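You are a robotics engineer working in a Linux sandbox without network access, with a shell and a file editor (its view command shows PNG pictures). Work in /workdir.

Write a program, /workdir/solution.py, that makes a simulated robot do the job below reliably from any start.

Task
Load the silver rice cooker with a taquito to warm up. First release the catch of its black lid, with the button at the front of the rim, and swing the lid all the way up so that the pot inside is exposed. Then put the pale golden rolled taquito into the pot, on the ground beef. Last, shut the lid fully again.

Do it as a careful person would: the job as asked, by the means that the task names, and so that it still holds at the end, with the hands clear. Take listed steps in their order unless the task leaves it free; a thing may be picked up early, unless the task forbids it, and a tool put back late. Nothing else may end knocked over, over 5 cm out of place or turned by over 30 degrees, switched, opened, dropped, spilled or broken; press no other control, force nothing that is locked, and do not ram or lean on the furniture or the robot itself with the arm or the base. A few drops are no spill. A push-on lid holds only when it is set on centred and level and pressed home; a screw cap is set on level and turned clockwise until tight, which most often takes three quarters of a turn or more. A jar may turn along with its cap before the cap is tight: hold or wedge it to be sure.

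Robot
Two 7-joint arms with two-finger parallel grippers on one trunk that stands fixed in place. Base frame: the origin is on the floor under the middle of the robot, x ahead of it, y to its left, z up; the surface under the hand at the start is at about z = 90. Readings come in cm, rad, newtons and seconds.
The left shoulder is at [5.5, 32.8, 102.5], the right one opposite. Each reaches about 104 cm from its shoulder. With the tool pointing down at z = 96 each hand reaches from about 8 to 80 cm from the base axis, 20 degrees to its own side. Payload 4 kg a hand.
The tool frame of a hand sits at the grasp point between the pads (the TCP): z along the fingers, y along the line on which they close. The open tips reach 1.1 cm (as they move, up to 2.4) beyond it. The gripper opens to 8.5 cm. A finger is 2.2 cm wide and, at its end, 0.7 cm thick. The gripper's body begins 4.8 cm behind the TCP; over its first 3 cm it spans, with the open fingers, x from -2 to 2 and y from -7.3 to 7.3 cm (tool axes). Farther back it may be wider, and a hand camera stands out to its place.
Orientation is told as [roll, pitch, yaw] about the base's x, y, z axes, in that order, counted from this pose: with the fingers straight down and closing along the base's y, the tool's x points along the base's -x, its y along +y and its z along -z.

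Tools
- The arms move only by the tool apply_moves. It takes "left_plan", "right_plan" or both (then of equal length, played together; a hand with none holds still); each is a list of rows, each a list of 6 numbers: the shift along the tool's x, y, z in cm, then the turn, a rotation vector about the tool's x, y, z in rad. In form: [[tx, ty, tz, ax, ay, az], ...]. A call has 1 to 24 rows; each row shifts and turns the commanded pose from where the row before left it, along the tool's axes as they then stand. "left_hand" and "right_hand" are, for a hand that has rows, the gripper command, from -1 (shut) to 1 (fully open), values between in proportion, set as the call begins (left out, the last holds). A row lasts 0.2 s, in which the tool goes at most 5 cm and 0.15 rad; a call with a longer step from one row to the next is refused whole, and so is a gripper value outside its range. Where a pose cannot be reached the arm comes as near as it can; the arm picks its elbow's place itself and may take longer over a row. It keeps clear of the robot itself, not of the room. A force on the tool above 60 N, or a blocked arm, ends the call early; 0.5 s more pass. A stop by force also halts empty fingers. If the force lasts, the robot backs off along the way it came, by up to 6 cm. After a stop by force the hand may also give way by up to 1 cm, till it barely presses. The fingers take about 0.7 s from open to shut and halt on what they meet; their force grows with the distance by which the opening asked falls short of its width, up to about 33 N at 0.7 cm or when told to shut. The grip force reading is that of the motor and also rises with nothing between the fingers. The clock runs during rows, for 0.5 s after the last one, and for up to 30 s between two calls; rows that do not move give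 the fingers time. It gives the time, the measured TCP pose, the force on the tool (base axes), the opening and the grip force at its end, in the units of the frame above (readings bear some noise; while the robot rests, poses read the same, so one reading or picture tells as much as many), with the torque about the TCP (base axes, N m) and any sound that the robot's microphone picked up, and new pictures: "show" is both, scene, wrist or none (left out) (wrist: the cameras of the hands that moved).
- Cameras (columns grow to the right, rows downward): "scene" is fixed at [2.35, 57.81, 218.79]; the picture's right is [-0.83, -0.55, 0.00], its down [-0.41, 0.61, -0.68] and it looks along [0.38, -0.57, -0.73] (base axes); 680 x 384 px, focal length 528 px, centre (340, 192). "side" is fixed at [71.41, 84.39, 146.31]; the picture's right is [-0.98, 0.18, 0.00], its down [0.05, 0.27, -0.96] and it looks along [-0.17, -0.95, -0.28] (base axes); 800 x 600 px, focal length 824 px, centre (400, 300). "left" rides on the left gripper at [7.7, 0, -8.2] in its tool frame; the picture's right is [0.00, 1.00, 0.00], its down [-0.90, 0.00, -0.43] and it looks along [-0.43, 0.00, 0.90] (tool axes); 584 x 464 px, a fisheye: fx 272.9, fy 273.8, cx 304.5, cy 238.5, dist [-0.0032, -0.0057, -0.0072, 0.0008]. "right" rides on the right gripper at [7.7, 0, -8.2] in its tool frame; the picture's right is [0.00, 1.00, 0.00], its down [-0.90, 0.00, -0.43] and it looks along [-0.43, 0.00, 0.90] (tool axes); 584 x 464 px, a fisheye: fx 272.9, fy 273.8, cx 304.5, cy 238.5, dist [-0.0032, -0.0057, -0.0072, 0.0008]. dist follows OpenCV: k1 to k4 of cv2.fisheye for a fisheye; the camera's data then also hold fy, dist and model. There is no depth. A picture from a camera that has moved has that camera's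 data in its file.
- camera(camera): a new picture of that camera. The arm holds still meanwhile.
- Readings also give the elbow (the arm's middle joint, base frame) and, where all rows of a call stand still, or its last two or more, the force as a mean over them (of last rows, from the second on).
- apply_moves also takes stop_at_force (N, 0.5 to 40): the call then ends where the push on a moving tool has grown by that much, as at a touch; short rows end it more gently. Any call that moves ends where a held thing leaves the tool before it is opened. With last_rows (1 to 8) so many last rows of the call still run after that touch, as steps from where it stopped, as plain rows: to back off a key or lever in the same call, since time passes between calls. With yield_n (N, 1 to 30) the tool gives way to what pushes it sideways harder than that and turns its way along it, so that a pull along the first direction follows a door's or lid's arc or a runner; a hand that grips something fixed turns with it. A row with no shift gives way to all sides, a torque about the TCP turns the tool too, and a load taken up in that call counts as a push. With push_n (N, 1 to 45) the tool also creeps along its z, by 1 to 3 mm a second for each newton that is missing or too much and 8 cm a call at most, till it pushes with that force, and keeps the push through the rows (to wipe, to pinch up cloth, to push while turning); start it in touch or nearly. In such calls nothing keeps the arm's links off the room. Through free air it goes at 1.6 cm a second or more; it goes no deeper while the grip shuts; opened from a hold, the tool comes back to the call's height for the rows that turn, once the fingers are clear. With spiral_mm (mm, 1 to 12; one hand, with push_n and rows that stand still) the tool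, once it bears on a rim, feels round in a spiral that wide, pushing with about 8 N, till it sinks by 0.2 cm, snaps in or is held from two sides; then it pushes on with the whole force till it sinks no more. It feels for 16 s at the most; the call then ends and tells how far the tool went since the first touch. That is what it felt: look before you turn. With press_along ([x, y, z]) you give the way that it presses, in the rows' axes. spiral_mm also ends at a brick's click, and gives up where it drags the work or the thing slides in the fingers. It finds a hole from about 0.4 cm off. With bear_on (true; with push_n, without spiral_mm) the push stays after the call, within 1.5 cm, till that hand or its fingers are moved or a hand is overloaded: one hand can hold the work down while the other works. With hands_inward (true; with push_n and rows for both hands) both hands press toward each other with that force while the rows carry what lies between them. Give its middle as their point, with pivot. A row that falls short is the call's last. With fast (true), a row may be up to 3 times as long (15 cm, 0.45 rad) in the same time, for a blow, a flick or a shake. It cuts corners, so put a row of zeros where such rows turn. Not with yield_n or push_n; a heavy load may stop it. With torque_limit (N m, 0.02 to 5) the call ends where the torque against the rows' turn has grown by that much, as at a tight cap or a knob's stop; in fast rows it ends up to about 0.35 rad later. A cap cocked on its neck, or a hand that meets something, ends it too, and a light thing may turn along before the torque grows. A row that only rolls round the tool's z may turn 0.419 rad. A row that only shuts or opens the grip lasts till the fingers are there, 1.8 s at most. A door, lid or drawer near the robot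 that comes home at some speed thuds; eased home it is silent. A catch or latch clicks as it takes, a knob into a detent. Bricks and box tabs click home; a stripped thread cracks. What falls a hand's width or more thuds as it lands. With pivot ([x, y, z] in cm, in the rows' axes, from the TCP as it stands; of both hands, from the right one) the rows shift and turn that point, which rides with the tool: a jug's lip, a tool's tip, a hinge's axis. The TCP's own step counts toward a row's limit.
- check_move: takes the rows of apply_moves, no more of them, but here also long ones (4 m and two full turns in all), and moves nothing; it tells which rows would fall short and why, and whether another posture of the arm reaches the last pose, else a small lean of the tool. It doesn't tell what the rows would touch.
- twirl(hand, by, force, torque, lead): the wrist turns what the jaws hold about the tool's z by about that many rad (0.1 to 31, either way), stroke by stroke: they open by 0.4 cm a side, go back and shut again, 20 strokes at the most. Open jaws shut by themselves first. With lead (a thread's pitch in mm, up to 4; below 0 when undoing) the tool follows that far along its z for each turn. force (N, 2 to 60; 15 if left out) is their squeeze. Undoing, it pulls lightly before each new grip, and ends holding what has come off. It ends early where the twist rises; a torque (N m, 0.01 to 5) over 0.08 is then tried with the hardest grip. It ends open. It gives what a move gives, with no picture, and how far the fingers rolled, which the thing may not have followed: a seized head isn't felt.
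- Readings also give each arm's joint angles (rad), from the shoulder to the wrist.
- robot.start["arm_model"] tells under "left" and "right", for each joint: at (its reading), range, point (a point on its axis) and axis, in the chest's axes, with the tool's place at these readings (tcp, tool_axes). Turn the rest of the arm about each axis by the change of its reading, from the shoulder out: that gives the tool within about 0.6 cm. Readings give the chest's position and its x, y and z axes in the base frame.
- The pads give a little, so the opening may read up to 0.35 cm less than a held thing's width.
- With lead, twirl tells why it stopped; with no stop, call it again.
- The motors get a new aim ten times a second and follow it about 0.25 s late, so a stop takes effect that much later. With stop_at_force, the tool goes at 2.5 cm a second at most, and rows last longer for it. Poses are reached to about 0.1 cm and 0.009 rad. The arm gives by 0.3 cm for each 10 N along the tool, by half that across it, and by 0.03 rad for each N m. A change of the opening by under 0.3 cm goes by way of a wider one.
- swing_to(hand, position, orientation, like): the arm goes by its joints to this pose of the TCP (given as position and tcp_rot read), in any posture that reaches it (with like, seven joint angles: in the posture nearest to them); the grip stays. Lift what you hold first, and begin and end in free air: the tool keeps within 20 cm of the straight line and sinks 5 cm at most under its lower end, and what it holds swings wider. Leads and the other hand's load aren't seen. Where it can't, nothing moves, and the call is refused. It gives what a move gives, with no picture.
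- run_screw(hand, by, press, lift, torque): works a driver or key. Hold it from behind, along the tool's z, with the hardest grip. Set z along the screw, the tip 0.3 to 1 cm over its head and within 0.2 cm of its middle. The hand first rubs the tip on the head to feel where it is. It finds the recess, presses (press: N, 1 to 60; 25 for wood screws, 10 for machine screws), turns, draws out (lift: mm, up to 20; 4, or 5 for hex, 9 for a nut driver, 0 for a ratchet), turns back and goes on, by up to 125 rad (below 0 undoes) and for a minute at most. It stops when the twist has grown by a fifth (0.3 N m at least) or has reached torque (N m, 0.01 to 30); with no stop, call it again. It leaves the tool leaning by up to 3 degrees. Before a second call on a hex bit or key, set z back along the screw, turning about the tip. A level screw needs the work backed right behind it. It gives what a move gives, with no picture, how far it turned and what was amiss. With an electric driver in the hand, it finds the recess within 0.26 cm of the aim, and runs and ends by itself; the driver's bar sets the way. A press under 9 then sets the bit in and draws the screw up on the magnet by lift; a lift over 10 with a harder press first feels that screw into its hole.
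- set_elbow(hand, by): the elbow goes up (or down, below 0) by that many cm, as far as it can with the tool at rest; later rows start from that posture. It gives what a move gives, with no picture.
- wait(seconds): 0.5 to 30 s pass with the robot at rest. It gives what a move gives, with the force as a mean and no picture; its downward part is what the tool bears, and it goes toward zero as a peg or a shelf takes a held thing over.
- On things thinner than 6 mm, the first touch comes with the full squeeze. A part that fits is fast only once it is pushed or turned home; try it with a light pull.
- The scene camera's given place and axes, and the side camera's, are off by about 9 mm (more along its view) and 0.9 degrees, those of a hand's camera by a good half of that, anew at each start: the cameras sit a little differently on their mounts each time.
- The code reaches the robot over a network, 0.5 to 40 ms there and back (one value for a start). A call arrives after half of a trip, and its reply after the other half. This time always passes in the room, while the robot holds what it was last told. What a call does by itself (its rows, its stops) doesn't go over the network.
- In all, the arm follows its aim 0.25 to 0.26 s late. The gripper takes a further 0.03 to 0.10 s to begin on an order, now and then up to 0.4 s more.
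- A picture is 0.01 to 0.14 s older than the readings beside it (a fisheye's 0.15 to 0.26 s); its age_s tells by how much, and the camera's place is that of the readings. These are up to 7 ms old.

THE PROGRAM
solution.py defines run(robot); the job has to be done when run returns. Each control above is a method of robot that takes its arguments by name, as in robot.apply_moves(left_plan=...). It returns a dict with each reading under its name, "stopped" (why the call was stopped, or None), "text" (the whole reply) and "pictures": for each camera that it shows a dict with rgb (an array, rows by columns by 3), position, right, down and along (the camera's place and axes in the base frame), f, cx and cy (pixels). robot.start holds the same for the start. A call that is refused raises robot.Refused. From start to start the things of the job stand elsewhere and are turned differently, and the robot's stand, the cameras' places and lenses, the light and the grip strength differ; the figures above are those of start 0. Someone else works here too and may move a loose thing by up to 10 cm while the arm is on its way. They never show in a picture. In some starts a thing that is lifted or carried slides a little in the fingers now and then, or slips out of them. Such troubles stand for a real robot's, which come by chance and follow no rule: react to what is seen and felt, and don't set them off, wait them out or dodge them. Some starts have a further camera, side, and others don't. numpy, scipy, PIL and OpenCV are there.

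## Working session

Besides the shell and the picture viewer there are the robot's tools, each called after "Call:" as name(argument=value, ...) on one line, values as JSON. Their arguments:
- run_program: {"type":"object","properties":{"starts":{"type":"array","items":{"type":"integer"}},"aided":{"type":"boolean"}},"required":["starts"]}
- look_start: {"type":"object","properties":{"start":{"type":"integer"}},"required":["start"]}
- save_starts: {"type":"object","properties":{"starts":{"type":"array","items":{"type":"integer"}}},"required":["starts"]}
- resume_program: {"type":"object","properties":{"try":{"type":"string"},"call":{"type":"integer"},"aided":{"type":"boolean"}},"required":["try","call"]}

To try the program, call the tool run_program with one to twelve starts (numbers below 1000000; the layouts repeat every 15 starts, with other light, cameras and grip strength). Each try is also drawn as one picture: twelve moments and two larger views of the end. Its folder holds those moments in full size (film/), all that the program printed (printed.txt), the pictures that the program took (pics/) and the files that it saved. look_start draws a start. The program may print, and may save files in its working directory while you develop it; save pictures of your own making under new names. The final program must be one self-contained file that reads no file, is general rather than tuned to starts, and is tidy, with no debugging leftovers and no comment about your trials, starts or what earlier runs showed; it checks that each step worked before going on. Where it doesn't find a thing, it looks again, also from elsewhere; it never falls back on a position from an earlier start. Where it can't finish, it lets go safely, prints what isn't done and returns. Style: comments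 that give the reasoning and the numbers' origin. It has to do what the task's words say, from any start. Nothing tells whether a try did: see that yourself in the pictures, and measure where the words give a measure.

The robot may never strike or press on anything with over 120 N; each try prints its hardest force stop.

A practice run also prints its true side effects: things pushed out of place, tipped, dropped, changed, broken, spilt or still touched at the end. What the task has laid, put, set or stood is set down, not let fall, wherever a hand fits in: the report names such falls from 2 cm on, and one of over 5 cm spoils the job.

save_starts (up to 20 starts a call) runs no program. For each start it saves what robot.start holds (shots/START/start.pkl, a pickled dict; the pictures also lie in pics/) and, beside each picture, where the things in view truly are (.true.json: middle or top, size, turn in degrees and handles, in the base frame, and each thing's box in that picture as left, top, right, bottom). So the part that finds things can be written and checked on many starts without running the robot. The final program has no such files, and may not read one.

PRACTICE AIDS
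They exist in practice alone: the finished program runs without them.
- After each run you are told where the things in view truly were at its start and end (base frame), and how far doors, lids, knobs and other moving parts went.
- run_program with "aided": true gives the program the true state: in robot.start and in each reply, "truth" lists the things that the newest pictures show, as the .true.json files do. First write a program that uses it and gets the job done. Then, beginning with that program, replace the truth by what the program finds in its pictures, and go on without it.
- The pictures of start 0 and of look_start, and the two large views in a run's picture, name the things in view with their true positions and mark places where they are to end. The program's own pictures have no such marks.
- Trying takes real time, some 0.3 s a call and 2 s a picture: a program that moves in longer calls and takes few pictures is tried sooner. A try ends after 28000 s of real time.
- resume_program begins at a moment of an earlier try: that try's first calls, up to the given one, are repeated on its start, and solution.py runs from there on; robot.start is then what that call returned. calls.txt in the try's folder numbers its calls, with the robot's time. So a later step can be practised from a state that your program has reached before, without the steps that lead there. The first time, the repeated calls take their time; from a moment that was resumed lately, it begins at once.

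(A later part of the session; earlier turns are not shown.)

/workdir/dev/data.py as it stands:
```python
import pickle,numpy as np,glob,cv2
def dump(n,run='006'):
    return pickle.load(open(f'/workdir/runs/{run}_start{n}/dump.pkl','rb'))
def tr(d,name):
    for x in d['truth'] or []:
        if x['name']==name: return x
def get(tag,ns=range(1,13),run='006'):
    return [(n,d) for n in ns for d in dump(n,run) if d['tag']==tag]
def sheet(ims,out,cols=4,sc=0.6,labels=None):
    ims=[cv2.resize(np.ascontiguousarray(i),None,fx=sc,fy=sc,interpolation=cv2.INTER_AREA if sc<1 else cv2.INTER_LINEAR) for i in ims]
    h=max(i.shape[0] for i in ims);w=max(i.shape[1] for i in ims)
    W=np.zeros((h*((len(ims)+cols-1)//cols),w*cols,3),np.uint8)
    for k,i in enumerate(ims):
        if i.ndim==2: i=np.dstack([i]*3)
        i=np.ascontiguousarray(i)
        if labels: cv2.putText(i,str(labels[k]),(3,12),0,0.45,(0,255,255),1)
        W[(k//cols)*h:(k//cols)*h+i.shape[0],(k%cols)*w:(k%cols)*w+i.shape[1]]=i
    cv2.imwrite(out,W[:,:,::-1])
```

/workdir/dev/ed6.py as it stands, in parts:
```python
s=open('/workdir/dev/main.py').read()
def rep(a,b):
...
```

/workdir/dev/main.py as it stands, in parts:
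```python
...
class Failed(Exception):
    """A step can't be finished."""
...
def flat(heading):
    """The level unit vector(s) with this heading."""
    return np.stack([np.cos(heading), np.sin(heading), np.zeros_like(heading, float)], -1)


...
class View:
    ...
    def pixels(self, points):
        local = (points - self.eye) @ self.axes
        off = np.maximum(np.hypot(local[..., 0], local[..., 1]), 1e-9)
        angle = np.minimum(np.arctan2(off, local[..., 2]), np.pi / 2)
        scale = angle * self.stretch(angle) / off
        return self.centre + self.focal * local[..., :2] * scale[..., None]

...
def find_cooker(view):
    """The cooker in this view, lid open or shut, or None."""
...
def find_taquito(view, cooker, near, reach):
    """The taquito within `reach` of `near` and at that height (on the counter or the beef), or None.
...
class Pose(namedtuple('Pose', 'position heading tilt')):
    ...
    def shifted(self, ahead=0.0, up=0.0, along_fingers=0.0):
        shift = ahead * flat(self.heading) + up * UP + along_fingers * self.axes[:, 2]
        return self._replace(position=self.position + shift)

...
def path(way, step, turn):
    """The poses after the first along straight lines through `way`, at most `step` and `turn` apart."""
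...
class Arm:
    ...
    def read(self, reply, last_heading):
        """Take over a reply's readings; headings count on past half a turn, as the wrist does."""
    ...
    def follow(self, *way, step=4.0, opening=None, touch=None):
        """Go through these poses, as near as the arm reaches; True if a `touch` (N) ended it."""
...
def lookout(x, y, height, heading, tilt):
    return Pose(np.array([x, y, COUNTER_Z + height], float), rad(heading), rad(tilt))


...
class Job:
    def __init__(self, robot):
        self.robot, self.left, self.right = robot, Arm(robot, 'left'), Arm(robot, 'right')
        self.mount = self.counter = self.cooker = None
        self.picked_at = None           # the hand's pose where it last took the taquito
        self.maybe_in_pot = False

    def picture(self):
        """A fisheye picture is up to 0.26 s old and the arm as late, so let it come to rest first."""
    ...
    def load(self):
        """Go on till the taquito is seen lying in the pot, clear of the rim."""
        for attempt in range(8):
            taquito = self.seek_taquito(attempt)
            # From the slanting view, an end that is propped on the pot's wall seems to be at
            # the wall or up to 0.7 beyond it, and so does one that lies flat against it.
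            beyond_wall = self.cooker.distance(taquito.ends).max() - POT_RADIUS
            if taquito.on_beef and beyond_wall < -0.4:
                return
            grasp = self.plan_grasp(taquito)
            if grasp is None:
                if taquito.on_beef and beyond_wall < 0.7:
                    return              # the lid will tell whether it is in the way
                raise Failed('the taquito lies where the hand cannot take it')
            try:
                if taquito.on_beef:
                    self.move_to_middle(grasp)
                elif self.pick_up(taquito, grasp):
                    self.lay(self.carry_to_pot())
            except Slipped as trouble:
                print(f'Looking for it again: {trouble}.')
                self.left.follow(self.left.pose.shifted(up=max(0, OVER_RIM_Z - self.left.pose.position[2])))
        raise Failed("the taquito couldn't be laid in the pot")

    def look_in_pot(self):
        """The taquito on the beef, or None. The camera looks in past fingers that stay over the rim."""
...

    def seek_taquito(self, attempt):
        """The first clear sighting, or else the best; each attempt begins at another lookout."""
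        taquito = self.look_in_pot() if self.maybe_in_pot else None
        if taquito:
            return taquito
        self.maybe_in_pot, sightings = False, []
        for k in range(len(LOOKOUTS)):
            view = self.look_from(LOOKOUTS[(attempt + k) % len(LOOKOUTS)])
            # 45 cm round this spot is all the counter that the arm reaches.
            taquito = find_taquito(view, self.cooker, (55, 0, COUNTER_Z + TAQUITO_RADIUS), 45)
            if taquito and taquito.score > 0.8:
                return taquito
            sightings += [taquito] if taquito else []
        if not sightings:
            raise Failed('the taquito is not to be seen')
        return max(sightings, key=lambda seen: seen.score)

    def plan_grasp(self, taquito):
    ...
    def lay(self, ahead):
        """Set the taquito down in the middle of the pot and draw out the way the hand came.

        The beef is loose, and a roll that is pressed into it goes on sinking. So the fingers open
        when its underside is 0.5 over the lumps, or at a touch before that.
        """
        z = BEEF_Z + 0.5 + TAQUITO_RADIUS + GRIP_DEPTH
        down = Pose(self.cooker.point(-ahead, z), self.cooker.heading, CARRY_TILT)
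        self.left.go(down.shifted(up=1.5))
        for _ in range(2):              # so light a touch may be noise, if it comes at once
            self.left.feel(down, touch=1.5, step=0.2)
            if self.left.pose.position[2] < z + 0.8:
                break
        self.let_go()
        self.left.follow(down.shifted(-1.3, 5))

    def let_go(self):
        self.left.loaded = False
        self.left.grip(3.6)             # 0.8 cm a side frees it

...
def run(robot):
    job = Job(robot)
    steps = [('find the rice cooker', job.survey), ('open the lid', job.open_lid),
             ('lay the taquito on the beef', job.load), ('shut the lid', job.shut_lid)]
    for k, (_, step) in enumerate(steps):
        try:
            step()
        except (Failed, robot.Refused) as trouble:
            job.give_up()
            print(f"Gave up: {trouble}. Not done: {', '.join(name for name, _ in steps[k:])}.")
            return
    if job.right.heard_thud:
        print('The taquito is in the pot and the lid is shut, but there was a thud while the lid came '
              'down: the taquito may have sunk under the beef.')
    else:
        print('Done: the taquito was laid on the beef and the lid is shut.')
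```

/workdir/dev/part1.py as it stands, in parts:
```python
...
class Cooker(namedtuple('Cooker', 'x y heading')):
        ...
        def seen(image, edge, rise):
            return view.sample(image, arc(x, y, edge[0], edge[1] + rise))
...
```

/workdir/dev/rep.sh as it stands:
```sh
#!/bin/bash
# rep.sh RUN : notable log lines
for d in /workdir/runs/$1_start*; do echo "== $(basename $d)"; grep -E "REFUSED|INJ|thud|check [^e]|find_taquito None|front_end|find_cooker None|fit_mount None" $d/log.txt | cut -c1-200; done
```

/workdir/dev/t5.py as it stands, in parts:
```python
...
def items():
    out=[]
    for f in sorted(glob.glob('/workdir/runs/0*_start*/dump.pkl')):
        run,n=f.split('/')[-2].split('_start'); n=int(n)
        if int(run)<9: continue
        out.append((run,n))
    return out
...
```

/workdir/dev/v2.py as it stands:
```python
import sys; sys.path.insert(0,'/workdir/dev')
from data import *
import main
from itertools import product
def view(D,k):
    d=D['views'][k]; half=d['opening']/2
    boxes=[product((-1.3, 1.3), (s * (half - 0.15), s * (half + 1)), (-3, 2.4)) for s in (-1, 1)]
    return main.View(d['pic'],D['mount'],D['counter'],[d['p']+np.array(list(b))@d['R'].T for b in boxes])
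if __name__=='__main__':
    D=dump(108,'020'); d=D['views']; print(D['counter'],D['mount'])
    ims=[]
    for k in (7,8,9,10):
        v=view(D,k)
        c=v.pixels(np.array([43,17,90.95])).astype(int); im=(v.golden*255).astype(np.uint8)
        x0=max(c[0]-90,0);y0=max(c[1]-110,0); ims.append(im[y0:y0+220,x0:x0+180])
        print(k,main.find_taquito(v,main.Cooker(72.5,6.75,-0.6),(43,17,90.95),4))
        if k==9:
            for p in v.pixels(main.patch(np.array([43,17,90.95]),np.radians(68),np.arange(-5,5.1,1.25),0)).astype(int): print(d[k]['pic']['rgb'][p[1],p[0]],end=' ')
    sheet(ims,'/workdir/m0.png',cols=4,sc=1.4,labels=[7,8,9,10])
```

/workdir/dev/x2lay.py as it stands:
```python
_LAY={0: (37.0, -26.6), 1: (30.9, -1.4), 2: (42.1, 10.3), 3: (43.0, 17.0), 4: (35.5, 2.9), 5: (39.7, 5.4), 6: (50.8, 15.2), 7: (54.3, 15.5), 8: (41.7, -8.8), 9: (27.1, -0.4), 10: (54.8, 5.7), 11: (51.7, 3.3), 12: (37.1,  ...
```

```bash
cd /workdir; dev/rep.sh 026 | grep -v "^$" | cut -c1-130 | grep -v "check row\|front_end [67]" | head -50; cat > dev/ed7.py <<'E'
s=open('/workdir/dev/main.py').read()
def rep(a,b):
    global s
    assert s.count(a)==1,(s.count(a),a)
    s=s.replace(a,b)
rep('''        self.maybe_in_pot = False

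''','''        self.maybe_in_pot = False       # it has been carried over the rim
        self.laid = False               # it has been let go in the pot and not seen since

''')
rep('''            taquito = self.seek_taquito(attempt)
''','''            taquito = self.seek_taquito(attempt)
            if taquito is None:
                if self.laid:
                    return              # so it can only be in the pot
                raise Failed('the taquito is not to be seen')
            self.laid = False
''')
rep('''"""The first clear sighting, or else the best; each attempt begins at another lookout."""''',
    '''"""The first clear sighting, else the best, else None. Each attempt begins at another lookout."""''')
rep('''        if not sightings:
            raise Failed('the taquito is not to be seen')
        return max(sightings, key=lambda seen: seen.score)
''','''        return max(sightings, key=lambda seen: seen.score, default=None)
''')
rep('''        self.let_go()
        self.left.follow(down.shifted(-1.3, 5))
''','''        self.let_go()
        self.laid = True
        self.left.follow(down.shifted(-1.3, 5))
''')
rep('''    if job.right.heard_thud:
        print('The taquito is in the pot and the lid is shut, but there was a thud while the lid came '
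              'down: the taquito may have sunk under the beef.')
''','''    if job.laid or job.right.heard_thud:
        sign = "it wasn't seen there afterwards" if job.laid else 'there was a thud as the lid came down'
        print(f'The taquito was laid in the pot and the lid is shut, but {sign}: '
              'it may have sunk under the beef.')
''')
s=s.replace('job.laid','job.laid_unseen').replace('self.laid = False               # it has been let go in the pot and not seen since','self.laid_unseen = False        # it has been let go in the pot and not seen since')
s=s.replace('self.laid:','self.laid_unseen:').replace('self.laid = ','self.laid_unseen = ')
s=s.replace('''sign = "it wasn't seen there afterwards" if job.laid_unseen else 'there was a thud as the lid came down\'''','''sign = "it wasn't seen there" if job.laid_unseen else 'there was a thud as the lid came down\'''')
open('/workdir/dev/main.py','w').write(s)
E
python3 dev/ed7.py; grep -n "laid_unseen" dev/main.py; awk 'length>110' dev/main.py
cat > dev/t7.py <<'E'
import sys,glob; sys.path.insert(0,'/workdir/dev')
from data import *
import main
from v2 import view
from t5 import items
from x2lay import _LAY
from multiprocessing import Pool
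def one(a):
    run,n=a; D=dump(n,run); res=[]
    if D['mount'] is None or int(run)<14: return res
    ck=main.find_cooker(view(D,5))
    for k,d in enumerate(D['views']):
        if k in(0,1,2,3) or (k>6 and d['opening']>8 and d['p'][2]>117 and d['p'][0]<47):
            t=tr(d,'taquito')
            if t is None and not (d['truth'] is None and k<8): continue
            c=np.array(t['centre'] if t else [*_LAY[n%15],90.95])
            if k<4 and k!=3: continue
            v=view(D,k); g=v.golden
            cv2.fillConvexPoly(g,cv2.convexHull(np.int32(v.pixels(c+8*main.flat(np.arange(0,6.3,0.3))))),0)
            s=main.find_taquito(v,ck,(55,0,90.95),45)
            res.append((run,n,k,None if s is None else (s.middle.round(),round(float(s.score),2))))
    return res
if __name__=='__main__':
    with Pool(2) as p: R=[r for x in p.map(one,items()) for r in x]
    print(len(R),[r for r in R if r[3]])
E
python3 dev/t7.py
```

```text
== 026_start200
INJ drop 5 -4.5
== 026_start201
INJ drop 6 -6.5
== 026_start205
INJ miss 10 (-3, 0)
  front_end 10.0
== 026_start208
INJ miss 13 (0, 2.7)
== 026_start212
   apply_moves 66.5 [48.93, 8.81, 108.78] [0.1, -0.1, -0.1] 1.23 stopped in row 7 (left hand): the held thing left the tool; the c
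INJ drop 2 -3.5
== 026_start214
INJ miss 4 (3, 0)
  front_end 3.8
== 026_start217
  find_taquito None
INJ relocate 7 (63.5, 5)
== 026_start218
== 026_start219
INJ relocate 9 (24, 8)
check left hand would fall short: row 3, 4 (row 3: joint 4 at its end (1 is at the shoulder); short by 2.0 cm and 0.0 rad; no clea
check left hand would fall short: row 3, 4 (row 3: joint 4 at its end (1 is at the shoulder); short by 4.0 cm and 0.0 rad; no clea
check left hand would fall short: row 4 (row 4: joint 4 at its end (1 is at the shoulder); short by 2.7 cm and 0.0 rad; no clear p
check left hand would fall short: row 3, 4 (row 3: joint 4 at its end (1 is at the shoulder); short by 4.8 cm and 0.0 rad; no clea
548:        self.laid_unseen = False        # it has been let go in the pot and not seen since
650:                if self.laid_unseen:
653:            self.laid_unseen = False
810:        self.laid_unseen = True
893:    if job.laid_unseen or job.right.heard_thud:
894:        sign = "it wasn't seen there" if job.laid_unseen else 'there was a thud as the lid came down'
124 [('026', 201, 3, (array([ 63., -36.,  91.]), 0.5)), ('026', 201, 7, (array([32., 27., 91.]), 0.46))]
```

```bash
cd /workdir; cat > dev/ed8.py <<'E'
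s=open('/workdir/dev/main.py').read()
def rep(a,b):
    global s
    assert s.count(a)==1,(s.count(a),a)
    s=s.replace(a,b)
rep('''            taquito = self.seek_taquito(attempt)
            if taquito is None:
                if self.laid_unseen:
                    return              # so it can only be in the pot
                raise Failed('the taquito is not to be seen')
            self.laid_unseen = False
''','''            taquito = self.look_in_pot() if self.maybe_in_pot else None
            if taquito is None:
                if self.laid_unseen:    # held till it was let go in the pot, it can be nowhere else
                    return
                taquito = self.seek_on_counter(attempt)
            self.maybe_in_pot, self.laid_unseen = taquito.on_beef, False
''')
rep('''    def seek_taquito(self, attempt):
        """The first clear sighting, else the best, else None. Each attempt begins at another lookout."""
        taquito = self.look_in_pot() if self.maybe_in_pot else None
        if taquito:
            return taquito
        self.maybe_in_pot, sightings = False, []
''','''    def seek_on_counter(self, attempt):
        """The first clear sighting, or else the best; each attempt begins at another lookout."""
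        sightings = []
''')
rep('''        return max(sightings, key=lambda seen: seen.score, default=None)
''','''        if not sightings:
            raise Failed('the taquito is not to be seen')
        return max(sightings, key=lambda seen: seen.score)
''')
open('/workdir/dev/main.py','w').write(s)
E
python3 dev/ed8.py; cp dev/main.py solution.py; python3 -m py_compile solution.py; awk 'length>110' solution.py; grep -nE "open\(|pickle|truth|start [0-9]|trial|debug" solution.py; sed -n 638,760p solution.py; tail -24 solution.py
```

```text
        short = self.left.gap(way[-1])
        self.left.go(self.left.pose.shifted(ahead=-12))
        if short > 2.5:
            raise Failed("the lid doesn't go all the way up")

    # ---- loading

    def load(self):
        """Go on till the taquito is seen lying in the pot, clear of the rim."""
        for attempt in range(8):
            taquito = self.look_in_pot() if self.maybe_in_pot else None
            if taquito is None:
                if self.laid_unseen:    # held till it was let go in the pot, it can be nowhere else
                    return
                taquito = self.seek_on_counter(attempt)
            self.maybe_in_pot, self.laid_unseen = taquito.on_beef, False
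            # From the slanting view, an end that is propped on the pot's wall seems to be at
            # the wall or up to 0.7 beyond it, and so does one that lies flat against it.
            beyond_wall = self.cooker.distance(taquito.ends).max() - POT_RADIUS
            if taquito.on_beef and beyond_wall < -0.4:
                return
            grasp = self.plan_grasp(taquito)
            if grasp is None:
                if taquito.on_beef and beyond_wall < 0.7:
                    return              # the lid will tell whether it is in the way
                raise Failed('the taquito lies where the hand cannot take it')
            try:
                if taquito.on_beef:
                    self.move_to_middle(grasp)
                elif self.pick_up(taquito, grasp):
                    self.lay(self.carry_to_pot())
            except Slipped as trouble:
                print(f'Looking for it again: {trouble}.')
                self.left.follow(self.left.pose.shifted(up=max(0, OVER_RIM_Z - self.left.pose.position[2])))
        raise Failed("the taquito couldn't be laid in the pot")

    def look_in_pot(self):
        """The taquito on the beef, or None. The camera looks in past fingers that stay over the rim."""
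        cooker = self.cooker
        for back, right, turn, tilt in ((-10, 0, 0, 45), (-12, 4, 20, 50), (-12, -4, -20, 50)):
            pose = Pose(cooker.point(back, RIM_Z + 7, right), cooker.heading + rad(turn), rad(tilt))
            middle = cooker.point(0, BEEF_Z + TAQUITO_RADIUS)
            taquito = find_taquito(self.look_from(pose), cooker, middle, POT_RADIUS)
            if taquito:
                return taquito
        return None

    def seek_on_counter(self, attempt):
        """The first clear sighting, or else the best; each attempt begins at another lookout."""
        sightings = []
        for k in range(len(LOOKOUTS)):
            view = self.look_from(LOOKOUTS[(attempt + k) % len(LOOKOUTS)])
            # 45 cm round this spot is all the counter that the arm reaches.
            taquito = find_taquito(view, self.cooker, (55, 0, COUNTER_Z + TAQUITO_RADIUS), 45)
            if taquito and taquito.score > 0.8:
                return taquito
            sightings += [taquito] if taquito else []
        if not sightings:
            raise Failed('the taquito is not to be seen')
        return max(sightings, key=lambda seen: seen.score)

    def plan_grasp(self, taquito):
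        """A grasp that the arm reaches and that keeps the hand off the cooker, or None.

        The hand points along the taquito, best away from the shoulder. If need be it stands askew
        by up to 20 degrees: the closing fingers then turn the taquito into line.
        """
        # In the pot the hand has to come from the front, between the cooker's neighbours.
        best = self.cooker.heading if taquito.on_beef else bearing(taquito.middle - SHOULDER)
        most = rad(35) if taquito.on_beef else np.pi
        options = [(wrap(taquito.heading - best, np.pi) + flip + askew, askew)
                   for flip in (0, -np.pi, np.pi) for askew in rad([0, -10, 10, -20, 20])]
        for turn, _ in sorted(options, key=lambda option: abs(option[0]) + 4 * abs(option[1])):
            grasp = grasp_of(taquito, best + turn)
            way = [grasp.shifted(*offset) for offset in (INTO_POT if taquito.on_beef else HOVER)] + [grasp]
            swept = np.array([pose.carry(HAND_POINTS) for pose in path([self.left.pose, *way], 1, 0.1)])
            if abs(turn) <= most and not self.cooker.touches(swept) and self.left.can_follow(way):
                return grasp
        return None

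    def take_hold(self):
        """Shut the fingers; if they haven't got the taquito, open them, lift them and give False."""
        self.left.grip(GRIP_OPENING)
        if self.left.holds_taquito():
            self.left.loaded, self.picked_at = True, self.left.pose
        else:
            self.left.grip(PICK_OPENING)
            self.left.follow(self.left.pose.shifted(up=8))
        return self.left.loaded

    def pick_up(self, taquito, grasp):
        """Take the taquito up from the counter; False if it was missed."""
        left, grasp = self.left, self.hover(taquito, grasp)
        if grasp is None:
            left.follow(left.pose.shifted(up=6))
            return False
        # Feel for the counter, so that the pads reach as far under the roll's middle as they can.
        left.go(grasp.shifted(up=1.2))
        left.feel(grasp.shifted(up=-1.2), touch=3, step=0.2)
        if left.pose.position[2] > grasp.position[2] + 0.7:     # a finger stands on something
            left.follow(left.pose.shifted(up=8))
            return False
        left.go(left.pose.shifted(up=0.3))                      # the tips come forward as they close
        if not self.take_hold():
            return False
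        # Within 25 cm of the cooker's axis the way on might cross its rim.
        near_cooker = self.cooker.distance(left.pose.position) < 25
        left.follow(left.pose.shifted(up=OVER_RIM_Z - left.pose.position[2] if near_cooker else 6))
        return True

    def hover(self, taquito, grasp):
        """Look twice on the way down, as someone may move it; the mended grasp, or None if it is off."""
        for offset in HOVER:
            self.left.follow(grasp.shifted(*offset), opening=PICK_OPENING)
            seen = find_taquito(self.look(), self.cooker, taquito.middle, 4)
            if not (seen and seen.lies_like(taquito)):
                return None
            grasp = grasp_of(seen, grasp.heading + wrap(seen.heading - taquito.heading, np.pi))
            taquito = seen
        return grasp if self.left.can_follow([grasp]) else None

    def move_to_middle(self, grasp):
        """Take a taquito that has slipped onto the pot's wall or rim, and lay it anew.
            self.put_back()

    @staticmethod
    def draw_back(arm):
        arm.feel(arm.pose.shifted(along_fingers=-8), touch=10, step=2)


def run(robot):
    job = Job(robot)
    steps = [('find the rice cooker', job.survey), ('open the lid', job.open_lid),
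             ('lay the taquito on the beef', job.load), ('shut the lid', job.shut_lid)]
    for k, (_, step) in enumerate(steps):
        try:
            step()
        except (Failed, robot.Refused) as trouble:
            job.give_up()
            print(f"Gave up: {trouble}. Not done: {', '.join(name for name, _ in steps[k:])}.")
            return
    if job.laid_unseen or job.right.heard_thud:
        sign = "it wasn't seen there" if job.laid_unseen else 'there was a thud as the lid came down'
        print(f'The taquito was laid in the pot and the lid is shut, but {sign}: '
              'it may have sunk under the beef.')
    else:
        print('Done: the taquito was laid on the beef and the lid is shut.')
```

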